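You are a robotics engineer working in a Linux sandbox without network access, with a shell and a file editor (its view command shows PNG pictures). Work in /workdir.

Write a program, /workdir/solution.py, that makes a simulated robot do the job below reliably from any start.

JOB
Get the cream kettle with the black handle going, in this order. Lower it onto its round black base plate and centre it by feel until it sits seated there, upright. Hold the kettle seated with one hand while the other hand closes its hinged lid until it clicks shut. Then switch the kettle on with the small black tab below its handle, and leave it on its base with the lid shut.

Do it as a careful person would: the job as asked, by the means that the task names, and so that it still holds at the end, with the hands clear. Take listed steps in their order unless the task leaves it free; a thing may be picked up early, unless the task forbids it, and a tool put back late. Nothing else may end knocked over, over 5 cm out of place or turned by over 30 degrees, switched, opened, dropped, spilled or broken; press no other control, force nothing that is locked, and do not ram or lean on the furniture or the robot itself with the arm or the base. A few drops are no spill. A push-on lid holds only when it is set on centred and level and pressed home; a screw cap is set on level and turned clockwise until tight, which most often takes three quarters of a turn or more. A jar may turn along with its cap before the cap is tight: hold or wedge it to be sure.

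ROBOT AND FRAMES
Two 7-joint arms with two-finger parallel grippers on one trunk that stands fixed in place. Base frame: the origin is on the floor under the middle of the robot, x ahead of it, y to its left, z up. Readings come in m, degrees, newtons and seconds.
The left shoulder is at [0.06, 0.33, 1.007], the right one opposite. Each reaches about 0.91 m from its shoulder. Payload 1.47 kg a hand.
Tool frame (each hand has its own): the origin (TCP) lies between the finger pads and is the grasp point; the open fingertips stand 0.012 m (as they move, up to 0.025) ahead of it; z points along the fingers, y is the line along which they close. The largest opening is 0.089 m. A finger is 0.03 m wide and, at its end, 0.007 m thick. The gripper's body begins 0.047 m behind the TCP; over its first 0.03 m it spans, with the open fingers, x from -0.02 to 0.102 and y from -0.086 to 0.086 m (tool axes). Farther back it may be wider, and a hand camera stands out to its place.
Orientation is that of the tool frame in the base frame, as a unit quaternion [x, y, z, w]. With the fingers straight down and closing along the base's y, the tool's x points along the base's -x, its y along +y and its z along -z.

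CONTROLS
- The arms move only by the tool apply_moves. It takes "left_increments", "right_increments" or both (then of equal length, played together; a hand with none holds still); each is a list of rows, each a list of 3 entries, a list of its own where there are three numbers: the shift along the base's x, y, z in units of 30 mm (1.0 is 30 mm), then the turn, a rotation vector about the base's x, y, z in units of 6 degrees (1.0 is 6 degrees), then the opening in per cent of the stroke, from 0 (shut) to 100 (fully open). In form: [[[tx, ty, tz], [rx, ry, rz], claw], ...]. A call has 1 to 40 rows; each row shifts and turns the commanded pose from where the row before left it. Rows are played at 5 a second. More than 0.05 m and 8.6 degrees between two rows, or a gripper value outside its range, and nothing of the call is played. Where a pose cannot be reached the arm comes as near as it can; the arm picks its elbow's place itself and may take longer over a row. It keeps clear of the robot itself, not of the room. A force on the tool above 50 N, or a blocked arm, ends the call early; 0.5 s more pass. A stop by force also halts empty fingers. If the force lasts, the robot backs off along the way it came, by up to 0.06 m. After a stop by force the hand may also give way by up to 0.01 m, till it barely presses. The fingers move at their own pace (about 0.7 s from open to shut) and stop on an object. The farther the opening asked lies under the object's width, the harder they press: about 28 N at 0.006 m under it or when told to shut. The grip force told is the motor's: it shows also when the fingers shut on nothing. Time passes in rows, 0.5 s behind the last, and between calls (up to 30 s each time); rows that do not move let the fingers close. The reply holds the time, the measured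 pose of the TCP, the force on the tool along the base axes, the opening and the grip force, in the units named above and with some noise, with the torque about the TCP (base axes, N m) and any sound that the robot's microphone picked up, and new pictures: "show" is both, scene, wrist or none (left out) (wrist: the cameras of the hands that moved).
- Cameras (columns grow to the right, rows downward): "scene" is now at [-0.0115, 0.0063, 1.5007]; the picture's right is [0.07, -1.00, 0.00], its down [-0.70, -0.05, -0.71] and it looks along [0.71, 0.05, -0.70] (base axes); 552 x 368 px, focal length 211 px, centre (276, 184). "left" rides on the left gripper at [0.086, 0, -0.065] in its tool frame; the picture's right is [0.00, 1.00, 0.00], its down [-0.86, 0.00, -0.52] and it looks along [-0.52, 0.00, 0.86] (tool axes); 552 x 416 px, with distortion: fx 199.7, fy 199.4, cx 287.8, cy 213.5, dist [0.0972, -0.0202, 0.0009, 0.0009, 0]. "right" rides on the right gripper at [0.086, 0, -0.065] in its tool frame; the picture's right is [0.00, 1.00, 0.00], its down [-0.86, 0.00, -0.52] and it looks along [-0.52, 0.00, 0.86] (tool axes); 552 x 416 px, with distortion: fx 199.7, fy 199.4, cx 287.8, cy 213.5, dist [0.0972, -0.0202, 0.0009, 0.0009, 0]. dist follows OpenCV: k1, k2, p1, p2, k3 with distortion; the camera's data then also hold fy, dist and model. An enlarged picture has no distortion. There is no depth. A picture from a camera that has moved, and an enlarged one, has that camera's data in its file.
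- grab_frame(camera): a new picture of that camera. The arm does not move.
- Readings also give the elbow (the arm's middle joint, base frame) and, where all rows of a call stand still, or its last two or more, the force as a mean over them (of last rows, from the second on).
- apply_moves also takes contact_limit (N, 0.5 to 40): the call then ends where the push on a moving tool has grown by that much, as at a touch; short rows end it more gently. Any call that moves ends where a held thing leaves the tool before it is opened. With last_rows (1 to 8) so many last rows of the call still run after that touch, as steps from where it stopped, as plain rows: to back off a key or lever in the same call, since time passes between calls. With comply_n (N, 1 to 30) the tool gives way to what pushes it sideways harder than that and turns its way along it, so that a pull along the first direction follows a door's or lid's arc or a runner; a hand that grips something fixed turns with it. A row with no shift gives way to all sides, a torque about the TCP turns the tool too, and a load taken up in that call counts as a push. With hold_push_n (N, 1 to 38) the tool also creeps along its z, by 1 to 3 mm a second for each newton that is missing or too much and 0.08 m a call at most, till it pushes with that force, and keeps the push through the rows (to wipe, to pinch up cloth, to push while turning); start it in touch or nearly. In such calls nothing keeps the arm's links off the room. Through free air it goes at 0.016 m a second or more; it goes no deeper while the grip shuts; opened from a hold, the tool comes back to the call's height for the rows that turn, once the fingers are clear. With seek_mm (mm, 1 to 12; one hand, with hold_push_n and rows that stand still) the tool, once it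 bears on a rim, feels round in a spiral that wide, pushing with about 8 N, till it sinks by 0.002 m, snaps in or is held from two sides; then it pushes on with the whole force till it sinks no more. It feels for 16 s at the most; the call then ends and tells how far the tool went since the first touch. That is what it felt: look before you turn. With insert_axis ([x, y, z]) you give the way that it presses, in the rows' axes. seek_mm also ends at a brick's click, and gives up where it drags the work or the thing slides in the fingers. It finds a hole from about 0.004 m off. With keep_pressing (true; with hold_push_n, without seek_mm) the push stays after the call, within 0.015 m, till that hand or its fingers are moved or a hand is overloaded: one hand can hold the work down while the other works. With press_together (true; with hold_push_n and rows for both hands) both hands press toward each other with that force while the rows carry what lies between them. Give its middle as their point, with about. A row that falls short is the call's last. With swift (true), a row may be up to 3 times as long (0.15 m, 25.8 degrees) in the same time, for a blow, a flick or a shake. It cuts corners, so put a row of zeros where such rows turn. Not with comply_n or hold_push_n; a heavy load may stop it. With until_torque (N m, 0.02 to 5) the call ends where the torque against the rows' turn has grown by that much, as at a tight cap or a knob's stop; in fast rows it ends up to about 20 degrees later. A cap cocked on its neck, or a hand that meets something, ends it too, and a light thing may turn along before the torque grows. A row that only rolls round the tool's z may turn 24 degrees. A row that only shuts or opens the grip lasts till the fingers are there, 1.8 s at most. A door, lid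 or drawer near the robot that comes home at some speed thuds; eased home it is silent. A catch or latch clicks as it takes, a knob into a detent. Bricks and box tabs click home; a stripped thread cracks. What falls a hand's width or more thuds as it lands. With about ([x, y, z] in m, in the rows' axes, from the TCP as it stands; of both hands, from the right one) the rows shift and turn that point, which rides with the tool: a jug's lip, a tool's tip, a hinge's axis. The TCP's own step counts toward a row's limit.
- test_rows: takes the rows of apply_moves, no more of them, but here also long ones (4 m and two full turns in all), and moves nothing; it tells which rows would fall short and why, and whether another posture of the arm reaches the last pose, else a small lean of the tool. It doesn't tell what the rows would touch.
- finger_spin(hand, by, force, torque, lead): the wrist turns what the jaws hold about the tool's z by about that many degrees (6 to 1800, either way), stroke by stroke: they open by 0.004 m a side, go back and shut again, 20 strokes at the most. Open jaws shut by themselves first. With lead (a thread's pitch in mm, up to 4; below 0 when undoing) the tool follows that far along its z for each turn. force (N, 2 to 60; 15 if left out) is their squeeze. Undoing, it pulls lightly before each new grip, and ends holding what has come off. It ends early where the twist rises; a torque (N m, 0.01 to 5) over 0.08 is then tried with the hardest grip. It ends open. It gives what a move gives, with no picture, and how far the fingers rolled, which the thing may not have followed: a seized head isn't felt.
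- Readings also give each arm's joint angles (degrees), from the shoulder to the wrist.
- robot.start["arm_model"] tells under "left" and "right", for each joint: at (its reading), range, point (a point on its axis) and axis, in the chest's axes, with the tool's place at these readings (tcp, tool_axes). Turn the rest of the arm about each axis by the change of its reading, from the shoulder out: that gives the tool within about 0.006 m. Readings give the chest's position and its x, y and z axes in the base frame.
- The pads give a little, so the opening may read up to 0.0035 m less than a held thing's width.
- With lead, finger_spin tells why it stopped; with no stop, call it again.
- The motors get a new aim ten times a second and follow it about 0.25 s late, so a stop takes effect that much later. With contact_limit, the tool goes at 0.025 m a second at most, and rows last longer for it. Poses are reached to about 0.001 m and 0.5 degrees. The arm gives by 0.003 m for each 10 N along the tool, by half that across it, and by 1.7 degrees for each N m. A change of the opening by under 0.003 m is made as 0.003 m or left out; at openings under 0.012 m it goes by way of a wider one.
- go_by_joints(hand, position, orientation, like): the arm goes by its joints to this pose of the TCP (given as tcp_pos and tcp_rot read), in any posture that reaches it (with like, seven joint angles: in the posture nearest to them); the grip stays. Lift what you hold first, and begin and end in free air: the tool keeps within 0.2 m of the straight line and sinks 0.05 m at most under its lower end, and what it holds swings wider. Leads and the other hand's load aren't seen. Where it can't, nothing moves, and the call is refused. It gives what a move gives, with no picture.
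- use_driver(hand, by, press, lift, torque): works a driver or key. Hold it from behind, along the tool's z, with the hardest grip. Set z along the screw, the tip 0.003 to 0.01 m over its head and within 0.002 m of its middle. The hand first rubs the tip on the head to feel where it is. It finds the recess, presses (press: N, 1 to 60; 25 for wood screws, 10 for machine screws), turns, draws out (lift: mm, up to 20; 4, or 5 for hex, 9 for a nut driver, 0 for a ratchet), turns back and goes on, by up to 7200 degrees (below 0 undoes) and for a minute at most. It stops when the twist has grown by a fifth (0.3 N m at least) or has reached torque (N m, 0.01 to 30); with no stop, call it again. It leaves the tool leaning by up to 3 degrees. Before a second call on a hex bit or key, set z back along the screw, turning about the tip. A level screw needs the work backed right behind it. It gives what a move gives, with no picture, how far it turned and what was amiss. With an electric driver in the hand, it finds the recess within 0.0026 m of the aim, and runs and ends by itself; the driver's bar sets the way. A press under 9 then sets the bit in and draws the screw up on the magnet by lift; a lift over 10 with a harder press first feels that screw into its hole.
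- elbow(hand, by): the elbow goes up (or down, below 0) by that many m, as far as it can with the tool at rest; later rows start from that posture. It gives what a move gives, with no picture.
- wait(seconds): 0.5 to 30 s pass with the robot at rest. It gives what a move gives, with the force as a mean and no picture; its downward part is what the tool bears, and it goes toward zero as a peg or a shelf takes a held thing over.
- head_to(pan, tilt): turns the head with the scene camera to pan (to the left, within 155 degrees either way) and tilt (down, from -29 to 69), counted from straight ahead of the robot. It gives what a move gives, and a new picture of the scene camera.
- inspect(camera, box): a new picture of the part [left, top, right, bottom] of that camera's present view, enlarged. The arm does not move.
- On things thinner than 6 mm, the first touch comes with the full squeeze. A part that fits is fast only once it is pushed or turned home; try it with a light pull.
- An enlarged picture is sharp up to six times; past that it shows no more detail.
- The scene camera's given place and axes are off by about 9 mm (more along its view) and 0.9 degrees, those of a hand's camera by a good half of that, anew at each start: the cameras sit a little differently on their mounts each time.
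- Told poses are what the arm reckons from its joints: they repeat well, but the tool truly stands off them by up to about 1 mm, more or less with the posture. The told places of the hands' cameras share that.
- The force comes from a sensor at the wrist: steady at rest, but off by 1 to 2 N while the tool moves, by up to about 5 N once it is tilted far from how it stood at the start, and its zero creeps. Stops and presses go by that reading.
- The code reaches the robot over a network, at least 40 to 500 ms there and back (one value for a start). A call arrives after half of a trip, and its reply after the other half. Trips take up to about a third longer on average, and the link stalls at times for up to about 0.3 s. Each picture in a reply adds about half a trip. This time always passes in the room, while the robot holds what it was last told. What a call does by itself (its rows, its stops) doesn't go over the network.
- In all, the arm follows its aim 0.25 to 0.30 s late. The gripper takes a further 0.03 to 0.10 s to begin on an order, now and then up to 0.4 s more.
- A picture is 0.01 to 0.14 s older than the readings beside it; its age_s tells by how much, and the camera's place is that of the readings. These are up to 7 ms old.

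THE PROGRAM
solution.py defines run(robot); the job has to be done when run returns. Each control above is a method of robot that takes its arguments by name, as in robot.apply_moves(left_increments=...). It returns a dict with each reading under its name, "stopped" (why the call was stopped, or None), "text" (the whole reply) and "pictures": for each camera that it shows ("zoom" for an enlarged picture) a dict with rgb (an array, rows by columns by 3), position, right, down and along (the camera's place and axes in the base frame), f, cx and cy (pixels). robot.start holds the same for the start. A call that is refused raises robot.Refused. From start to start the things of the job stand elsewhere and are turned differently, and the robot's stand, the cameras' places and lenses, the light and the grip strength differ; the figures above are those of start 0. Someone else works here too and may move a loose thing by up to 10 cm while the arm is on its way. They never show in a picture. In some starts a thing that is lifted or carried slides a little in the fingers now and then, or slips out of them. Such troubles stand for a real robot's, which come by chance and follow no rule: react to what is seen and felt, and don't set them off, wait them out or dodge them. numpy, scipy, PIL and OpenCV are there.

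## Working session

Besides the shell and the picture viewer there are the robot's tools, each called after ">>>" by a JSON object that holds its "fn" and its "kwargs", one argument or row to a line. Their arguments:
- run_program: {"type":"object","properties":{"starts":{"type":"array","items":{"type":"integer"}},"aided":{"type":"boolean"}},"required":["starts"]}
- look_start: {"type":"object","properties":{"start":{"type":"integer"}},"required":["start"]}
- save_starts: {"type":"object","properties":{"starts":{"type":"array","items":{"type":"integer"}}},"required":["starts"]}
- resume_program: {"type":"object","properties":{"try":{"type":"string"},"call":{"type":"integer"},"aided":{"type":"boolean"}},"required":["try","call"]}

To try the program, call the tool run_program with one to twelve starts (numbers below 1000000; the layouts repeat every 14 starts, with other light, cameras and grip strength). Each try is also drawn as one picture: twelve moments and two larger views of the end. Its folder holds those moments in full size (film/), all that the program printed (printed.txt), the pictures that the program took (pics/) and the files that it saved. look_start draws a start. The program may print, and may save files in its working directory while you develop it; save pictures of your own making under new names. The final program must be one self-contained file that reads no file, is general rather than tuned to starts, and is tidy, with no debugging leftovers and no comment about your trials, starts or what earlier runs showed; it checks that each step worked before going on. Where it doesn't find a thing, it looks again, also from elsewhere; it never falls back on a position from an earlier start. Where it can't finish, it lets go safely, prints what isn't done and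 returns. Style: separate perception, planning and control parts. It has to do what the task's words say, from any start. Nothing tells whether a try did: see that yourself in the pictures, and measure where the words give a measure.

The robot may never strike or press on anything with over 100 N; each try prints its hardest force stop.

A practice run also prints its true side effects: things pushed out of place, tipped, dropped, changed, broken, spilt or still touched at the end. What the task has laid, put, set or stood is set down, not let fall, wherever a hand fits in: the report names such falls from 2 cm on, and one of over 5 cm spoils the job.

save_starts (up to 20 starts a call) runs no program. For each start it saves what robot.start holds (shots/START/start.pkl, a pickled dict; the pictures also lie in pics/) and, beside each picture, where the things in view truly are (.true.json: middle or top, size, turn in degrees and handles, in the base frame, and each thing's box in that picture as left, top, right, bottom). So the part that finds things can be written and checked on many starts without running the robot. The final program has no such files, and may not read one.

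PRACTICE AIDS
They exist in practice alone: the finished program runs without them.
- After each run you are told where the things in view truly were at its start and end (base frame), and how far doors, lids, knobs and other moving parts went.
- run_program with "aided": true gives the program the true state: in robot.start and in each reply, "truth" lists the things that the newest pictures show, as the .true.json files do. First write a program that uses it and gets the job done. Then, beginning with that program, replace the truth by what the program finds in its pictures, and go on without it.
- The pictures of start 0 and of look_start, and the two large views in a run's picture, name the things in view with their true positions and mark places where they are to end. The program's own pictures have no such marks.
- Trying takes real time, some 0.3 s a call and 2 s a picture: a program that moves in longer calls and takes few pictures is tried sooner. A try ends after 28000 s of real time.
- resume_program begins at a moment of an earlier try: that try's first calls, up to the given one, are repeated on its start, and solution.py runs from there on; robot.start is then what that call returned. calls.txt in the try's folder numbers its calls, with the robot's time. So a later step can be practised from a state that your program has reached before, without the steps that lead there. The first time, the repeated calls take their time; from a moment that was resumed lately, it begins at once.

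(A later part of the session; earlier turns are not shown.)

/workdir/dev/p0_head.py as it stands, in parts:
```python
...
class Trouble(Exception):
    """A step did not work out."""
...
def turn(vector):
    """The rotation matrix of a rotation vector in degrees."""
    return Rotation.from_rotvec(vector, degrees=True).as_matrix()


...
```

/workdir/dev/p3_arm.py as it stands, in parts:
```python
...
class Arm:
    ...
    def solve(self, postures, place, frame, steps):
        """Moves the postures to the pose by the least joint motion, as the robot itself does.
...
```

>>> {"fn": "run_program", "kwargs": {
  "starts": [0,1,3,8,9,11],
  "aided": true
}}

```text
start 0: the program ran to its end; ended at 41 s after 31 calls; force stops 0; side effects: none; picture: runs/010_start0/film.png
truly, at the start (base frame, m): kettle middle [0.492, 0.106, 0.958], turned 172.0 degrees; kettle base top [0.869, 0.089, 0.877], turned -95.0 degrees; kettle lid middle [0.47, 0.109, 1.116], turned to 82.0 degrees (shut 0.0, open 82.0); kettle switch middle [0.482, 0.206, 0.882], turned to 0.0 degrees (shut 0.0, open 14.0); microwave power dial middle [0.511, 0.426, 1.054], turned to 180.0 degrees (shut 0.0, open 180.0)
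truly, at the end (base frame, m): kettle middle [0.492, 0.106, 0.958], turned 172.0 degrees; kettle base top [0.869, 0.089, 0.877], turned -95.0 degrees; kettle lid middle [0.47, 0.109, 1.116], turned to 82.0 degrees (shut 0.0, open 82.0); kettle switch middle [0.482, 0.206, 0.882], turned to 0.0 degrees (shut 0.0, open 14.0); microwave power dial middle [0.511, 0.426, 1.054], turned to 180.0 degrees (shut 0.0, open 180.0)
truly, parts that move: kettle lid turns from 0 (shut) to 82 (open) degrees: 82 at the start, 82 to 82 on the way, 82 at the end; kettle switch turns from 0 (shut) to 14 (open) degrees: 0 at the start, 0 to 0 on the way, 0 at the end; microwave power dial turns from 0 (shut) to 180 (open) degrees: 180 at the start, 180 to 180 on the way, 180 at the end; coffee machine lid turns from 0 (shut) to 100 (open) degrees: -0 at the start, -0 to -0 on the way, -0 at the end; microwave timer dial turns from 0 (shut) to 300 (open) degrees: 0 at the start, 0 to 0 on the way, 0 at the end; microwave door turns from 0 (shut) to 100 (open) degrees: 0 at the start, 0 to 0 on the way, 0 at the end
left C [  31.  -27.    0.   91.   -0.  100. -165.] [2.55303238e-05]
left B [21. -2.  0. 78. -0. 69.  0.] [2.65430119e-05]
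left A [-15.  22.   0.  18.  -0. 139. 125.] [0.00616401]
right C [  45.  -27.    0.   91.    0.  100. -165.] [2.56945624e-05]
right B [35. -2.  0. 78.  0. 69.  0.] [2.65117269e-05]
right A [ -0.  22.   0.  18.  -0. 139. 125.] [0.00622347]

start 1: the program ran to its end; ended at 39 s after 31 calls; force stops 0; side effects: none; picture: runs/010_start1/film.png
truly, at the start (base frame, m): kettle middle [0.56, -0.17, 0.958], turned -43.0 degrees; kettle base top [0.622, -0.511, 0.877], turned 54.0 degrees; kettle lid middle [0.577, -0.185, 1.116], turned to 82.0 degrees (shut 0.0, open 82.0); kettle switch middle [0.512, -0.257, 0.882], turned to 0.0 degrees (shut 0.0, open 14.0)
truly, at the end (base frame, m): kettle middle [0.56, -0.17, 0.958], turned -43.0 degrees; kettle base top [0.622, -0.511, 0.877], turned 54.0 degrees; kettle lid middle [0.577, -0.185, 1.116], turned to 82.0 degrees (shut 0.0, open 82.0); kettle switch middle [0.512, -0.257, 0.882], turned to 0.0 degrees (shut 0.0, open 14.0)
truly, parts that move: kettle lid turns from 0 (shut) to 82 (open) degrees: 82 at the start, 82 to 82 on the way, 82 at the end; kettle switch turns from 0 (shut) to 14 (open) degrees: 0 at the start, 0 to 0 on the way, 0 at the end; microwave power dial turns from 0 (shut) to 180 (open) degrees: 180 at the start, 180 to 180 on the way, 180 at the end; coffee machine lid turns from 0 (shut) to 100 (open) degrees: -0 at the start, -0 to -0 on the way, -0 at the end
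left C [  62.  -27.   -0.   91.    0.  100. -165.] [2.53439907e-05]
left B [52. -2. -0. 78.  0. 69.  0.] [2.66078215e-05]
left A [ 17.  22.   0.  19.  -0. 139. 125.] [0.00592018]
right C [   9.  -27.    0.   91.    0.  100. -165.] [2.53624417e-05]
right B [-1. -2.  0. 78. -0. 69.  0.] [2.66458887e-05]
right A [-36.  22.  -0.  19.   0. 139. 125.] [0.00600952]

start 3: the program ran to its end; ended at 44 s after 31 calls; force stops 0; side effects: none; picture: runs/010_start3/film.png
truly, at the start (base frame, m): kettle middle [0.484, -0.044, 0.958], turned 6.0 degrees; kettle base top [0.666, 0.26, 0.877], turned 102.0 degrees; kettle lid middle [0.506, -0.041, 1.116], turned to 82.0 degrees (shut 0.0, open 82.0); kettle switch middle [0.519, -0.137, 0.882], turned to 0.0 degrees (shut 0.0, open 14.0); microwave power dial middle [0.511, 0.426, 1.054], turned to 180.0 degrees (shut 0.0, open 180.0)
truly, at the end (base frame, m): kettle middle [0.484, -0.044, 0.958], turned 6.0 degrees; kettle base top [0.666, 0.26, 0.877], turned 102.0 degrees; kettle lid middle [0.506, -0.041, 1.116], turned to 82.0 degrees (shut 0.0, open 82.0); kettle switch middle [0.519, -0.137, 0.882], turned to 0.0 degrees (shut 0.0, open 14.0); microwave power dial middle [0.511, 0.426, 1.054], turned to 180.0 degrees (shut 0.0, open 180.0)
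truly, parts that move: kettle lid turns from 0 (shut) to 82 (open) degrees: 82 at the start, 82 to 82 on the way, 82 at the end; kettle switch turns from 0 (shut) to 14 (open) degrees: 0 at the start, 0 to 0 on the way, 0 at the end; microwave power dial turns from 0 (shut) to 180 (open) degrees: 180 at the start, 180 to 180 on the way, 180 at the end; coffee machine lid turns from 0 (shut) to 100 (open) degrees: -0 at the start, -0 to -0 on the way, -0 at the end; microwave timer dial turns from 0 (shut) to 300 (open) degrees: 0 at the start, 0 to 0 on the way, 0 at the end; microwave door turns from 0 (shut) to 100 (open) degrees: 0 at the start, 0 to 0 on the way, 0 at the end
left C [  33.  -27.   -0.   91.   -0.  100. -165.] [2.54248424e-05]
left B [23. -2. -0. 78. -0. 69.  0.] [2.66130995e-05]
left A [-12.  22.   0.  19.  -0. 139. 125.] [0.00609119]
right C [  50.  -27.   -0.   91.    0.  100. -165.] [2.54036492e-05]
right B [40. -2. -0. 78.  0. 69.  0.] [2.6605726e-05]
right A [  5.  22.  -0.  19.   0. 139. 125.] [0.00605024]

start 8: the program ran to its end; ended at 41 s after 31 calls; force stops 0; side effects: none; picture: runs/010_start8/film.png
truly, at the start (base frame, m): kettle middle [0.464, 0.151, 0.958], turned 108.0 degrees; kettle base top [0.691, -0.001, 0.877], turned -99.0 degrees; kettle lid middle [0.457, 0.171, 1.116], turned to 82.0 degrees (shut 0.0, open 82.0); kettle switch middle [0.549, 0.203, 0.882], turned to 0.0 degrees (shut 0.0, open 14.0); coffee machine lid middle [0.758, -0.27, 1.166], turned to -0.0 degrees (shut 0.0, open 100.0); microwave power dial middle [0.511, 0.376, 1.054], turned to 180.0 degrees (shut 0.0, open 180.0); coffee jug middle [0.691, -0.27, 0.966], turned 180.0 degrees; coffee machine middle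 [0.752, -0.27, 1.007], turned -90.0 degrees; kettle base middle [0.691, -0.001, 0.871], turned -99.0 degrees
truly, at the end (base frame, m): kettle middle [0.464, 0.151, 0.958], turned 108.0 degrees; kettle base top [0.691, -0.001, 0.877], turned -99.0 degrees; kettle lid middle [0.457, 0.171, 1.116], turned to 82.0 degrees (shut 0.0, open 82.0); kettle switch middle [0.549, 0.203, 0.882], turned to 0.0 degrees (shut 0.0, open 14.0); microwave power dial middle [0.511, 0.376, 1.054], turned to 180.0 degrees (shut 0.0, open 180.0)
truly, parts that move: kettle lid turns from 0 (shut) to 82 (open) degrees: 82 at the start, 82 to 82 on the way, 82 at the end; kettle switch turns from 0 (shut) to 14 (open) degrees: 0 at the start, 0 to 0 on the way, 0 at the end; coffee machine lid turns from 0 (shut) to 100 (open) degrees: -0 at the start, -0 to -0 on the way, -0 at the end; microwave power dial turns from 0 (shut) to 180 (open) degrees: 180 at the start, 180 to 180 on the way, 180 at the end; microwave timer dial turns from 0 (shut) to 300 (open) degrees: 0 at the start, 0 to 0 on the way, 0 at the end; microwave door turns from 0 (shut) to 100 (open) degrees: 0 at the start, 0 to 0 on the way, 0 at the end
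left C [  36.  -27.   -0.   91.   -0.  100. -165.] [2.55270759e-05]
left B [26. -2. -0. 78. -0. 69.  0.] [2.6516316e-05]
left A [ -9.  22.   0.  18.  -0. 139. 125.] [0.00616923]
right C [  48.  -27.   -0.   91.    0.  100. -165.] [2.56158914e-05]
right B [38. -2. -0. 78.  0. 69.  0.] [2.65729431e-05]
right A [  3.  22.  -0.  18.   0. 139. 125.] [0.00627619]

start 9: the program ran to its end; ended at 40 s after 31 calls; force stops 0; side effects: none; picture: runs/010_start9/film.png
truly, at the start (base frame, m): kettle middle [0.437, 0.028, 0.958], turned -59.0 degrees; kettle base top [0.753, 0.074, 0.877], turned -37.0 degrees; kettle lid middle [0.449, 0.01, 1.116], turned to 82.0 degrees (shut 0.0, open 82.0); kettle switch middle [0.367, -0.043, 0.882], turned to 0.0 degrees (shut 0.0, open 14.0); coffee machine lid middle [0.658, -0.22, 1.166], turned to -0.0 degrees (shut 0.0, open 100.0); coffee jug middle [0.591, -0.22, 0.966], turned 180.0 degrees; microwave power dial middle [0.411, 0.426, 1.054], turned to 180.0 degrees (shut 0.0, open 180.0); coffee machine middle [0.652, -0.22, 1.007], turned -90.0 degrees; tea towel middle [0.378, -0.271, 0.863], its own corners [[0.302, -0.381, 0.861], [0.309, -0.382, 0.863], [0.308, -0.374, 0.864], [0.305, -0.372, 0.866]], 27% lying open; coffee machine switch middle [0.535, -0.278, 0.878], turned to -7.0 degrees (shut -7.0, open 7.0); microwave timer dial middle [0.411, 0.426, 0.957], turned to 0.0 degrees (shut 0.0, open 300.0)
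truly, at the end (base frame, m): kettle middle [0.437, 0.028, 0.958], turned -59.0 degrees; kettle base top [0.753, 0.074, 0.877], turned -37.0 degrees; kettle lid middle [0.449, 0.01, 1.116], turned to 82.0 degrees (shut 0.0, open 82.0); kettle switch middle [0.367, -0.043, 0.882], turned to 0.0 degrees (shut 0.0, open 14.0); microwave power dial middle [0.411, 0.426, 1.054], turned to 180.0 degrees (shut 0.0, open 180.0)
truly, parts that move: kettle lid turns from 0 (shut) to 82 (open) degrees: 82 at the start, 82 to 82 on the way, 82 at the end; kettle switch turns from 0 (shut) to 14 (open) degrees: 0 at the start, 0 to 0 on the way, 0 at the end; coffee machine lid turns from 0 (shut) to 100 (open) degrees: -0 at the start, -0 to -0 on the way, -0 at the end; microwave power dial turns from 0 (shut) to 180 (open) degrees: 180 at the start, 180 to 180 on the way, 180 at the end; coffee machine switch turns from -7 (shut) to 7 (open) degrees: -7 at the start, -7 to -7 on the way, -7 at the end; microwave timer dial turns from 0 (shut) to 300 (open) degrees: 0 at the start, 0 to 0 on the way, 0 at the end; microwave door turns from 0 (shut) to 100 (open) degrees: 0 at the start, 0 to 0 on the way, 0 at the end
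left C [  38.  -27.   -0.   91.    0.  100. -165.] [2.55781952e-05]
left B [28. -2. -0. 78.  0. 69.  0.] [2.66124918e-05]
left A [ -7.  22.  -0.  18.   0. 139. 125.] [0.00614686]
right C [  45.  -27.   -0.   91.    0.  100. -165.] [2.55381355e-05]
right B [35. -2. -0. 78.  0. 69.  0.] [2.65972378e-05]
right A [  1.  22.  -0.  18.   0. 139. 125.] [0.00614032]

start 11: the program ran to its end; ended at 52 s after 31 calls; force stops 0; side effects: none; picture: runs/010_start11/film.png
truly, at the start (base frame, m): kettle middle [0.496, 0.174, 0.958], turned 81.0 degrees; kettle base top [0.799, 0.039, 0.877], turned -177.0 degrees; kettle lid middle [0.499, 0.196, 1.116], turned to 82.0 degrees (shut 0.0, open 82.0); microwave power dial middle [0.511, 0.376, 1.054], turned to 180.0 degrees (shut 0.0, open 180.0); microwave timer dial middle [0.511, 0.376, 0.957], turned to 0.0 degrees (shut 0.0, open 300.0)
truly, at the end (base frame, m): kettle middle [0.496, 0.174, 0.958], turned 81.0 degrees; kettle base top [0.799, 0.039, 0.877], turned -177.0 degrees; kettle lid middle [0.499, 0.196, 1.116], turned to 82.0 degrees (shut 0.0, open 82.0); kettle switch middle [0.595, 0.183, 0.882], turned to 0.0 degrees (shut 0.0, open 14.0); microwave power dial middle [0.511, 0.376, 1.054], turned to 180.0 degrees (shut 0.0, open 180.0)
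truly, parts that move: kettle lid turns from 0 (shut) to 82 (open) degrees: 82 at the start, 82 to 82 on the way, 82 at the end; microwave power dial turns from 0 (shut) to 180 (open) degrees: 180 at the start, 180 to 180 on the way, 180 at the end; microwave timer dial turns from 0 (shut) to 300 (open) degrees: 0 at the start, 0 to 0 on the way, 0 at the end; kettle switch turns from 0 (shut) to 14 (open) degrees: 0 at the start, 0 to 0 on the way, 0 at the end; microwave door turns from 0 (shut) to 100 (open) degrees: 0 at the start, 0 to 0 on the way, 0 at the end; first aid cabinet door turns from 0 (shut) to 105 (open) degrees: 0 at the start, 0 to 0 on the way, 0 at the end; coffee machine lid turns from 0 (shut) to 100 (open) degrees: -0 at the start, -0 to -0 on the way, -0 at the end
left C [  31.  -27.   -0.   91.    0.  100. -165.] [2.52333937e-05]
left B [21. -2. -0. 78.  0. 69.  0.] [2.66252248e-05]
left A [-14.  22.   0.  19.  -0. 139. 125.] [0.00594533]
right C [  47.  -27.    0.   91.   -0.  100. -165.] [2.53918046e-05]
right B [37. -2.  0. 78. -0. 69.  0.] [2.66485275e-05]
right A [  2.  22.   0.  19.  -0. 139. 125.] [0.00599283]
```

```bash
cd /workdir/dev && cat > ds.py <<'EOF'
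import pickle,glob,numpy as np,cv2
def load(s):
    f=sorted(glob.glob(f'/workdir/runs/*_start{s}/o.pkl'))
    f=[x for x in f if int(x.split('/')[3][:3])>=10][0]
    return pickle.load(open(f,'rb'))
def sheet(ims,cols,w,path='/workdir/pics/z.png',ratio=0.76):
    out=[]
    for im in ims:
        if im.ndim==2: im=np.dstack([im]*3)
        hh=int(w*ratio); s=min(w/im.shape[1],hh/im.shape[0]); im=cv2.resize(im,None,fx=s,fy=s,interpolation=cv2.INTER_AREA if s<1 else cv2.INTER_CUBIC)
        o=np.zeros((hh,w,3),'u1'); o[:im.shape[0],:im.shape[1]]=im[:hh,:w]; out.append(o)
    while len(out)%cols: out.append(np.zeros_like(out[0]))
    cv2.imwrite(path,np.vstack([np.hstack(out[i:i+cols]) for i in range(0,len(out),cols)])[:,:,::-1])
EOF
python3 -c "
from ds import *
d=load(0)['data']; print([(x['cam'],x['kind']) for x in d])
sheet([x['pic']['rgb'] for x in d[3:]],6,280,ratio=0.8)"
```

```text
[('scene', 'start'), ('left', 'start'), ('right', 'start'), ('scene', 'S'), ('scene', 'S_kettle'), ('scene', 'S_base'), ('left', 'C'), ('left', 'C_kettle'), ('left', 'C_base'), ('left', 'B'), ('left', 'B_kettle'), ('left', 'B_base'), ('left', 'A'), ('left', 'A_kettle'), ('left', 'A_base'), ('right', 'C'), ('right', 'C_kettle'), ('right', 'C_base'), ('right', 'B'), ('right', 'B_kettle'), ('right', 'B_base'), ('right', 'A'), ('right', 'A_kettle'), ('right', 'A_base')]
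```

View /workdir/pics/z.png

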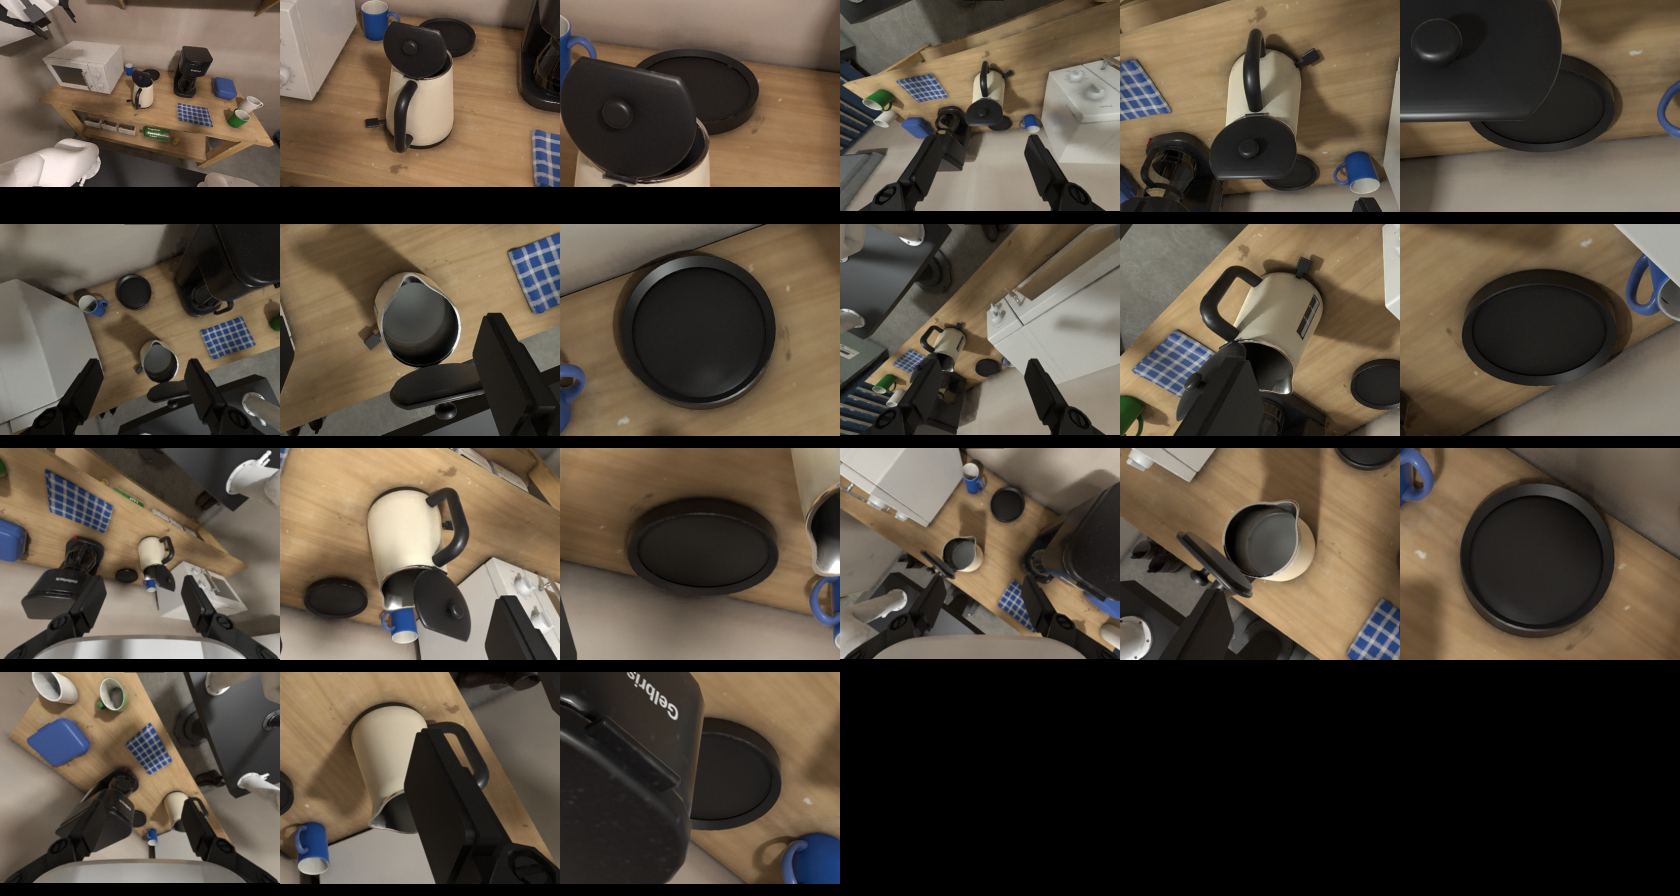

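```bash
cd /workdir/dev && cat > t2.py <<'EOF'
from ds import *
def proj(p,P):
    d=np.array(P)-p['position']; z=d@p['along']; x=d@p['right']/z; y=d@p['down']/z
    k=p.get('dist',np.zeros(5)); r2=x*x+y*y; s=1+k[0]*r2+k[1]*r2*r2
    return p['cx']+p['f']*x*s, p['cy']+p['f']*y*s, z
ims=[]
for s in (0,1,3,8,9,11):
    D=load(s)
    for x in D['data']:
        if (x['cam'],x['kind']) in (('scene','S'),('left','C'),('right','B')):
            im=cv2.GaussianBlur(x['pic']['rgb'].astype('f4'),(0,0),1)+4
            L=np.log(im); w=L[...,0]-L[...,2]; g=L[...,1]-(L[...,0]+L[...,2])/2
            ims.append(cv2.applyColorMap(np.clip(w*220,0,255).astype('u1'),cv2.COLORMAP_TURBO)[:,:,::-1])
sheet(ims,6,280)
EOF
python3 t2.py
```

```text
(no output)
```

View /workdir/pics/z.png

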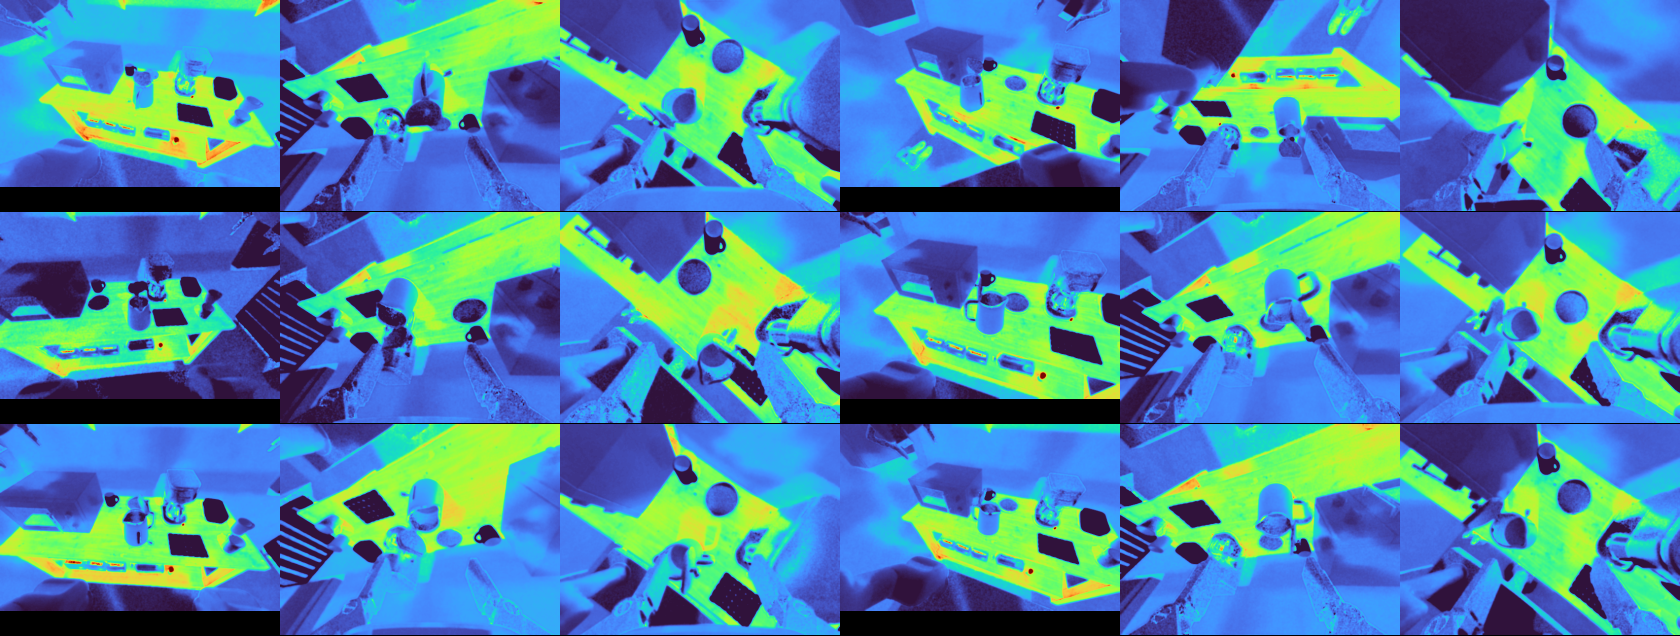

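```bash
cd /workdir/dev && cat > p1_view.py <<'EOF'


# ======================================================================================
# Perception: cameras and the counter
# ======================================================================================

class View:
    """One picture, with its camera's place corrected by what is known of its mount."""

    def __init__(self, camera, picture, mounts):
        self.camera, self.mounts = camera, mounts
        self.told_place = np.array(picture["position"], float)
        axes = np.array([picture["right"], picture["down"], picture["along"]], float)
        self.told_axes = Rotation.from_matrix(axes).as_matrix()
        self.focal = np.array([picture["f"], picture.get("fy", picture["f"])], float)
        self.centre = np.array([picture["cx"], picture["cy"]], float) - 0.5
        self.distortion = np.array(picture.get("dist", np.zeros(5)), float)
        self.size = np.array(picture["rgb"].shape[1::-1])
        logs = np.log(cv2.GaussianBlur(picture["rgb"].astype(np.float32), (0, 0), 0.8) + 6.0)
        self.light = logs.mean(2)
        self.warmth = logs[..., 0] - logs[..., 2]
        self.green = logs[..., 1] - 0.5 * (logs[..., 0] + logs[..., 2])

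    def placed(self, mount=None):
        """The camera's place and its axes as rows; a mount is a shift and a turn in those axes."""
        mount = self.mounts[self.camera] if mount is None else mount
        return self.told_place + mount[:3] @ self.told_axes, turn(mount[3:]).T @ self.told_axes

    def project(self, points):
        """The points' pixels, and whether each lies in the picture."""
        place, axes = self.placed()
        local = (points - place) @ axes.T
        flat = np.clip(local[..., :2] / np.maximum(local[..., 2:], 1e-3), -1.6, 1.6)
        k1, k2, p1, p2, _ = self.distortion
        x, y = flat[..., 0], flat[..., 1]
        square = np.minimum(x * x + y * y, 3.5)
        radial = 1 + k1 * square + k2 * square ** 2
        bent = np.stack([x * radial + 2 * p1 * x * y + p2 * (square + 2 * x * x),
                         y * radial + p1 * (square + 2 * y * y) + 2 * p2 * x * y], -1)
        pixels = bent * self.focal + self.centre
        inside = (local[..., 2] > 0.02) & np.all((pixels >= 1) & (pixels <= self.size - 2), -1)
        return pixels, inside

    def sample(self, layer, pixels):
        return ndimage.map_coordinates(layer, [pixels[..., 1], pixels[..., 0]], order=1, mode="nearest")

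    def at(self, layer, points):
        """A layer's values where the points appear; zero outside the picture."""
        pixels, inside = self.project(points)
        return self.sample(layer, pixels) * inside

    def wood(self):
        """Where a whole picture shows the wooden counter: its warmest large part."""
        lit = self.light > np.percentile(self.light, 95) - 1.7
        warmth = cv2.GaussianBlur(self.warmth, (0, 0), 0.7)
        mask = lit & (warmth > np.percentile(warmth[lit], 92) - 0.19) & (np.abs(self.green) < 0.2)
        labels, _ = ndimage.label(ndimage.binary_opening(mask, np.ones((3, 3))))
        return ((labels > 0) & (np.bincount(labels.ravel())[labels] > 250)).astype(np.float32)


def level_grid(x_range, y_range, step, height):
    x, y = np.meshgrid(np.arange(*x_range, step), np.arange(*y_range, step), indexing="ij")
    return np.stack([x, y, np.full_like(x, height)], -1)


def grain_layer(view):
    """The fine pattern of the wood in a picture; zero on everything else."""
    mask = ndimage.binary_erosion(view.wood(), iterations=2).astype(np.float32)
    mean = cv2.GaussianBlur(view.light * mask, (0, 0), 4) / (cv2.GaussianBlur(mask, (0, 0), 4) + 1e-4)
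    return np.clip(view.light - mean, -0.08, 0.08) * mask


def rough_counter_height(views):
    """The height at which the pictures agree best on where the wood is."""
    woods = [view.wood() for view in views]
    heights = np.arange(0.72, 1.0, 0.01)
    scores = []
    for height in heights:
        grid = level_grid((0.3, 1.0), (-0.8, 0.8), 0.01, height)
        votes = sum(view.at(wood, grid) for view, wood in zip(views, woods))
        scores.append((votes ** 3).sum() / (votes ** 2).sum())
    return float(heights[np.argmax(scores)])


def match_grain(views, grains, height, reach):
    """Patches of the counter that two pictures share: both views, both places, and a weight."""
    step, half = 0.0025, 18
    grid = level_grid((0.2, 1.1), (-0.9, 0.9), step, height)
    maps = [view.at(grain, grid) for view, grain in zip(views, grains)]
    cover = [cv2.blur((m != 0).astype(np.float32), (2 * half, 2 * half)) for m in maps]
    edge, found = half + reach, []
    for row in range(edge, grid.shape[0] - edge, half):
        for column in range(edge, grid.shape[1] - edge, half):
            seen = [i for i in range(len(views)) if cover[i][row, column] > 0.6]
            for first, second in ((a, b) for a in seen for b in seen if a < b):
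                patch = maps[first][row - half:row + half, column - half:column + half]
                area = maps[second][row - edge:row + edge, column - edge:column + edge]
                score = cv2.matchTemplate(area, patch, cv2.TM_CCORR_NORMED)
                r, c = np.unravel_index(np.argmax(score), score.shape)
                if score[r, c] < 0.5 or min(r, c) == 0 or max(r, c) == 2 * reach:
                    continue
                near = score[r - 1:r + 2, c - 1:c + 2].astype(float)
                slope = np.array([near[2, 1] - near[0, 1], near[1, 2] - near[1, 0]]) / 2
                skew = (near[0, 2] + near[2, 0] - near[0, 0] - near[2, 2]) / 4
                curve = np.array([[2 * near[1, 1] - near[0, 1] - near[2, 1], skew],
                                  [skew, 2 * near[1, 1] - near[1, 0] - near[1, 2]]])
                if np.linalg.eigvalsh(curve)[0] < 0.004:
                    continue
                shift = (np.array([r, c]) - reach + np.linalg.solve(curve, slope)) * step
                weight = np.linalg.cholesky(curve / (1.05 - near[1, 1])).T / step
                found.append((first, second, grid[row, column], grid[row, column] + [*shift, 0.0], weight))
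    return [np.array(part) for part in zip(*found)]


def calibrate(views, mounts):
    """Fits the cameras' mounts so that all pictures agree on the counter; returns its height."""
    cameras = sorted(mounts)
    spread = np.concatenate([np.array([0.005, 0.005, 0.008, 0.5, 0.5, 0.5]) * (1.7 if c == "scene" else 1)
                             for c in cameras])
    grains = [grain_layer(view) for view in views]
    rough = rough_counter_height(views)
    height = max(rough + np.arange(-0.04, 0.041, 0.02),
                 key=lambda h: sum(map(len, match_grain(views[::2], grains[::2], h, 8))))
    for reach in (12, 5, 3):
        matches = match_grain(views, grains, height, reach)
        if not matches or len(matches[0]) < 40:
            raise Trouble("the pictures share too little of the counter")
        first, second, here, there, weight = matches
        places, axes = map(np.array, zip(*(view.placed() for view in views)))
        rays = [np.einsum("nij,nj->ni", axes[i], p - places[i]) for i, p in ((first, here), (second, there))]

        def misfit(values):
            fitted = dict(zip(cameras, (values[:-1] * spread).reshape(-1, 6)))
            places, axes = map(np.array, zip(*(view.placed(fitted[view.camera]) for view in views)))
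            hits = []
            for index, ray in zip((first, second), rays):
                way = np.einsum("nji,nj->ni", axes[index], ray)
                hits.append(places[index, :2] + way[:, :2] * (values[-1] - places[index, 2:]) / way[:, 2:])
            return np.r_[2.0 * np.einsum("nij,nj->ni", weight, hits[0] - hits[1]).ravel(), 0.7 * values[:-1]]

        values = np.r_[np.concatenate([mounts[c] for c in cameras]) / spread, height]
        for loss in ("soft_l1", "cauchy"):
            values = least_squares(misfit, values, loss=loss, x_scale="jac", max_nfev=30).x
        mounts.update(zip(cameras, (values[:-1] * spread).reshape(-1, 6)))
        height = float(values[-1])
    return height
EOF
cat > t3.py <<'EOF'
from ds import *
import time,sys
for f in ('p0_head','p1_view'): exec(open(f+'.py').read())
np.set_printoptions(precision=2,suppress=True,linewidth=170)
ims=[]; cal={}
for s in (0,1,3,8,9,11):
    D=load(s); mounts={c:np.zeros(6) for c in('left','right','scene')}
    views=[View(x['cam'],x['pic'],mounts) for x in D['data'] if '_' not in x['kind']]
    t=time.time(); print(s,rough_counter_height(views)); h=calibrate(views,mounts)
    m=match_grain(views,[grain_layer(v) for v in views],h,3); d=(m[3]-m[2])[:,:2]
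    print('  h',round(h,4),len(d),np.median(np.abs(d),0)*1000,round(time.time()-t,1),*[ (mounts[c]*[1000,1000,1000,1,1,1]) for c in mounts])
    cal[s]=(h,mounts)
    if s==3:
        g=level_grid((0.2,1.1),(-0.7,0.7),0.0025,h)
        for v in views: ims.append(np.clip(128+1500*v.at(grain_layer(v),g),0,255).astype('u1')[::-1,::-1])
pickle.dump(cal,open('cal.pkl','wb'))
sheet(ims,4,400,ratio=0.66)
EOF
python3 t3.py
```

```text
0 0.8700000000000001
  h 0.8592 2886 [0.88 1.29] 10.3 [ 2.08 -4.3  -0.51 -0.06  0.05  0.01] [ 3.57  2.98 -8.42  0.31 -0.31  0.22] [ 0.73  7.97 -3.51 -0.2   0.65 -0.21]
1 0.8600000000000001
  h 0.8605 2605 [1.58 1.58] 9.9 [ 0.66 -0.9   0.58 -0.65  0.49  0.64] [ 0.46 -4.84  5.56 -0.68  0.09  0.06] [ -1.14   4.04 -15.53   1.     0.33   0.36]
3 0.8700000000000001
  h 0.8612 2829 [1.05 1.32] 9.9 [ 2.92 -0.04 -4.24  0.36 -0.25  0.06] [ 1.45  2.07 13.09 -0.21  0.   -0.25] [ 2.17  3.99  0.71  0.02 -0.05 -0.  ]
8 0.8700000000000001
  h 0.8585 2624 [0.89 1.38] 9.2 [-2.08  3.28  9.19  0.16 -0.26  0.45] [-1.36 -1.72 -8.1   0.15 -0.27  0.1 ] [4.35 2.63 3.04 0.52 0.36 0.53]
9 0.8800000000000001
  h 0.8589 2575 [0.65 1.21] 8.4 [-2.18 -6.51 -9.74 -0.23 -0.15  0.02] [-4.28 -1.05 -3.22 -0.24 -0.34  0.12] [-0.36 -2.28 -2.02 -1.2   0.42  0.11]
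11 0.8700000000000001
  h 0.8608 2612 [0.51 1.05] 9.3 [ 3.93 -1.77  0.56 -0.12 -0.08 -0.09] [ 0.25 -0.24  6.74  0.2   0.12  0.53] [ 0.99  0.13  9.03 -0.62  0.14 -0.05]
```

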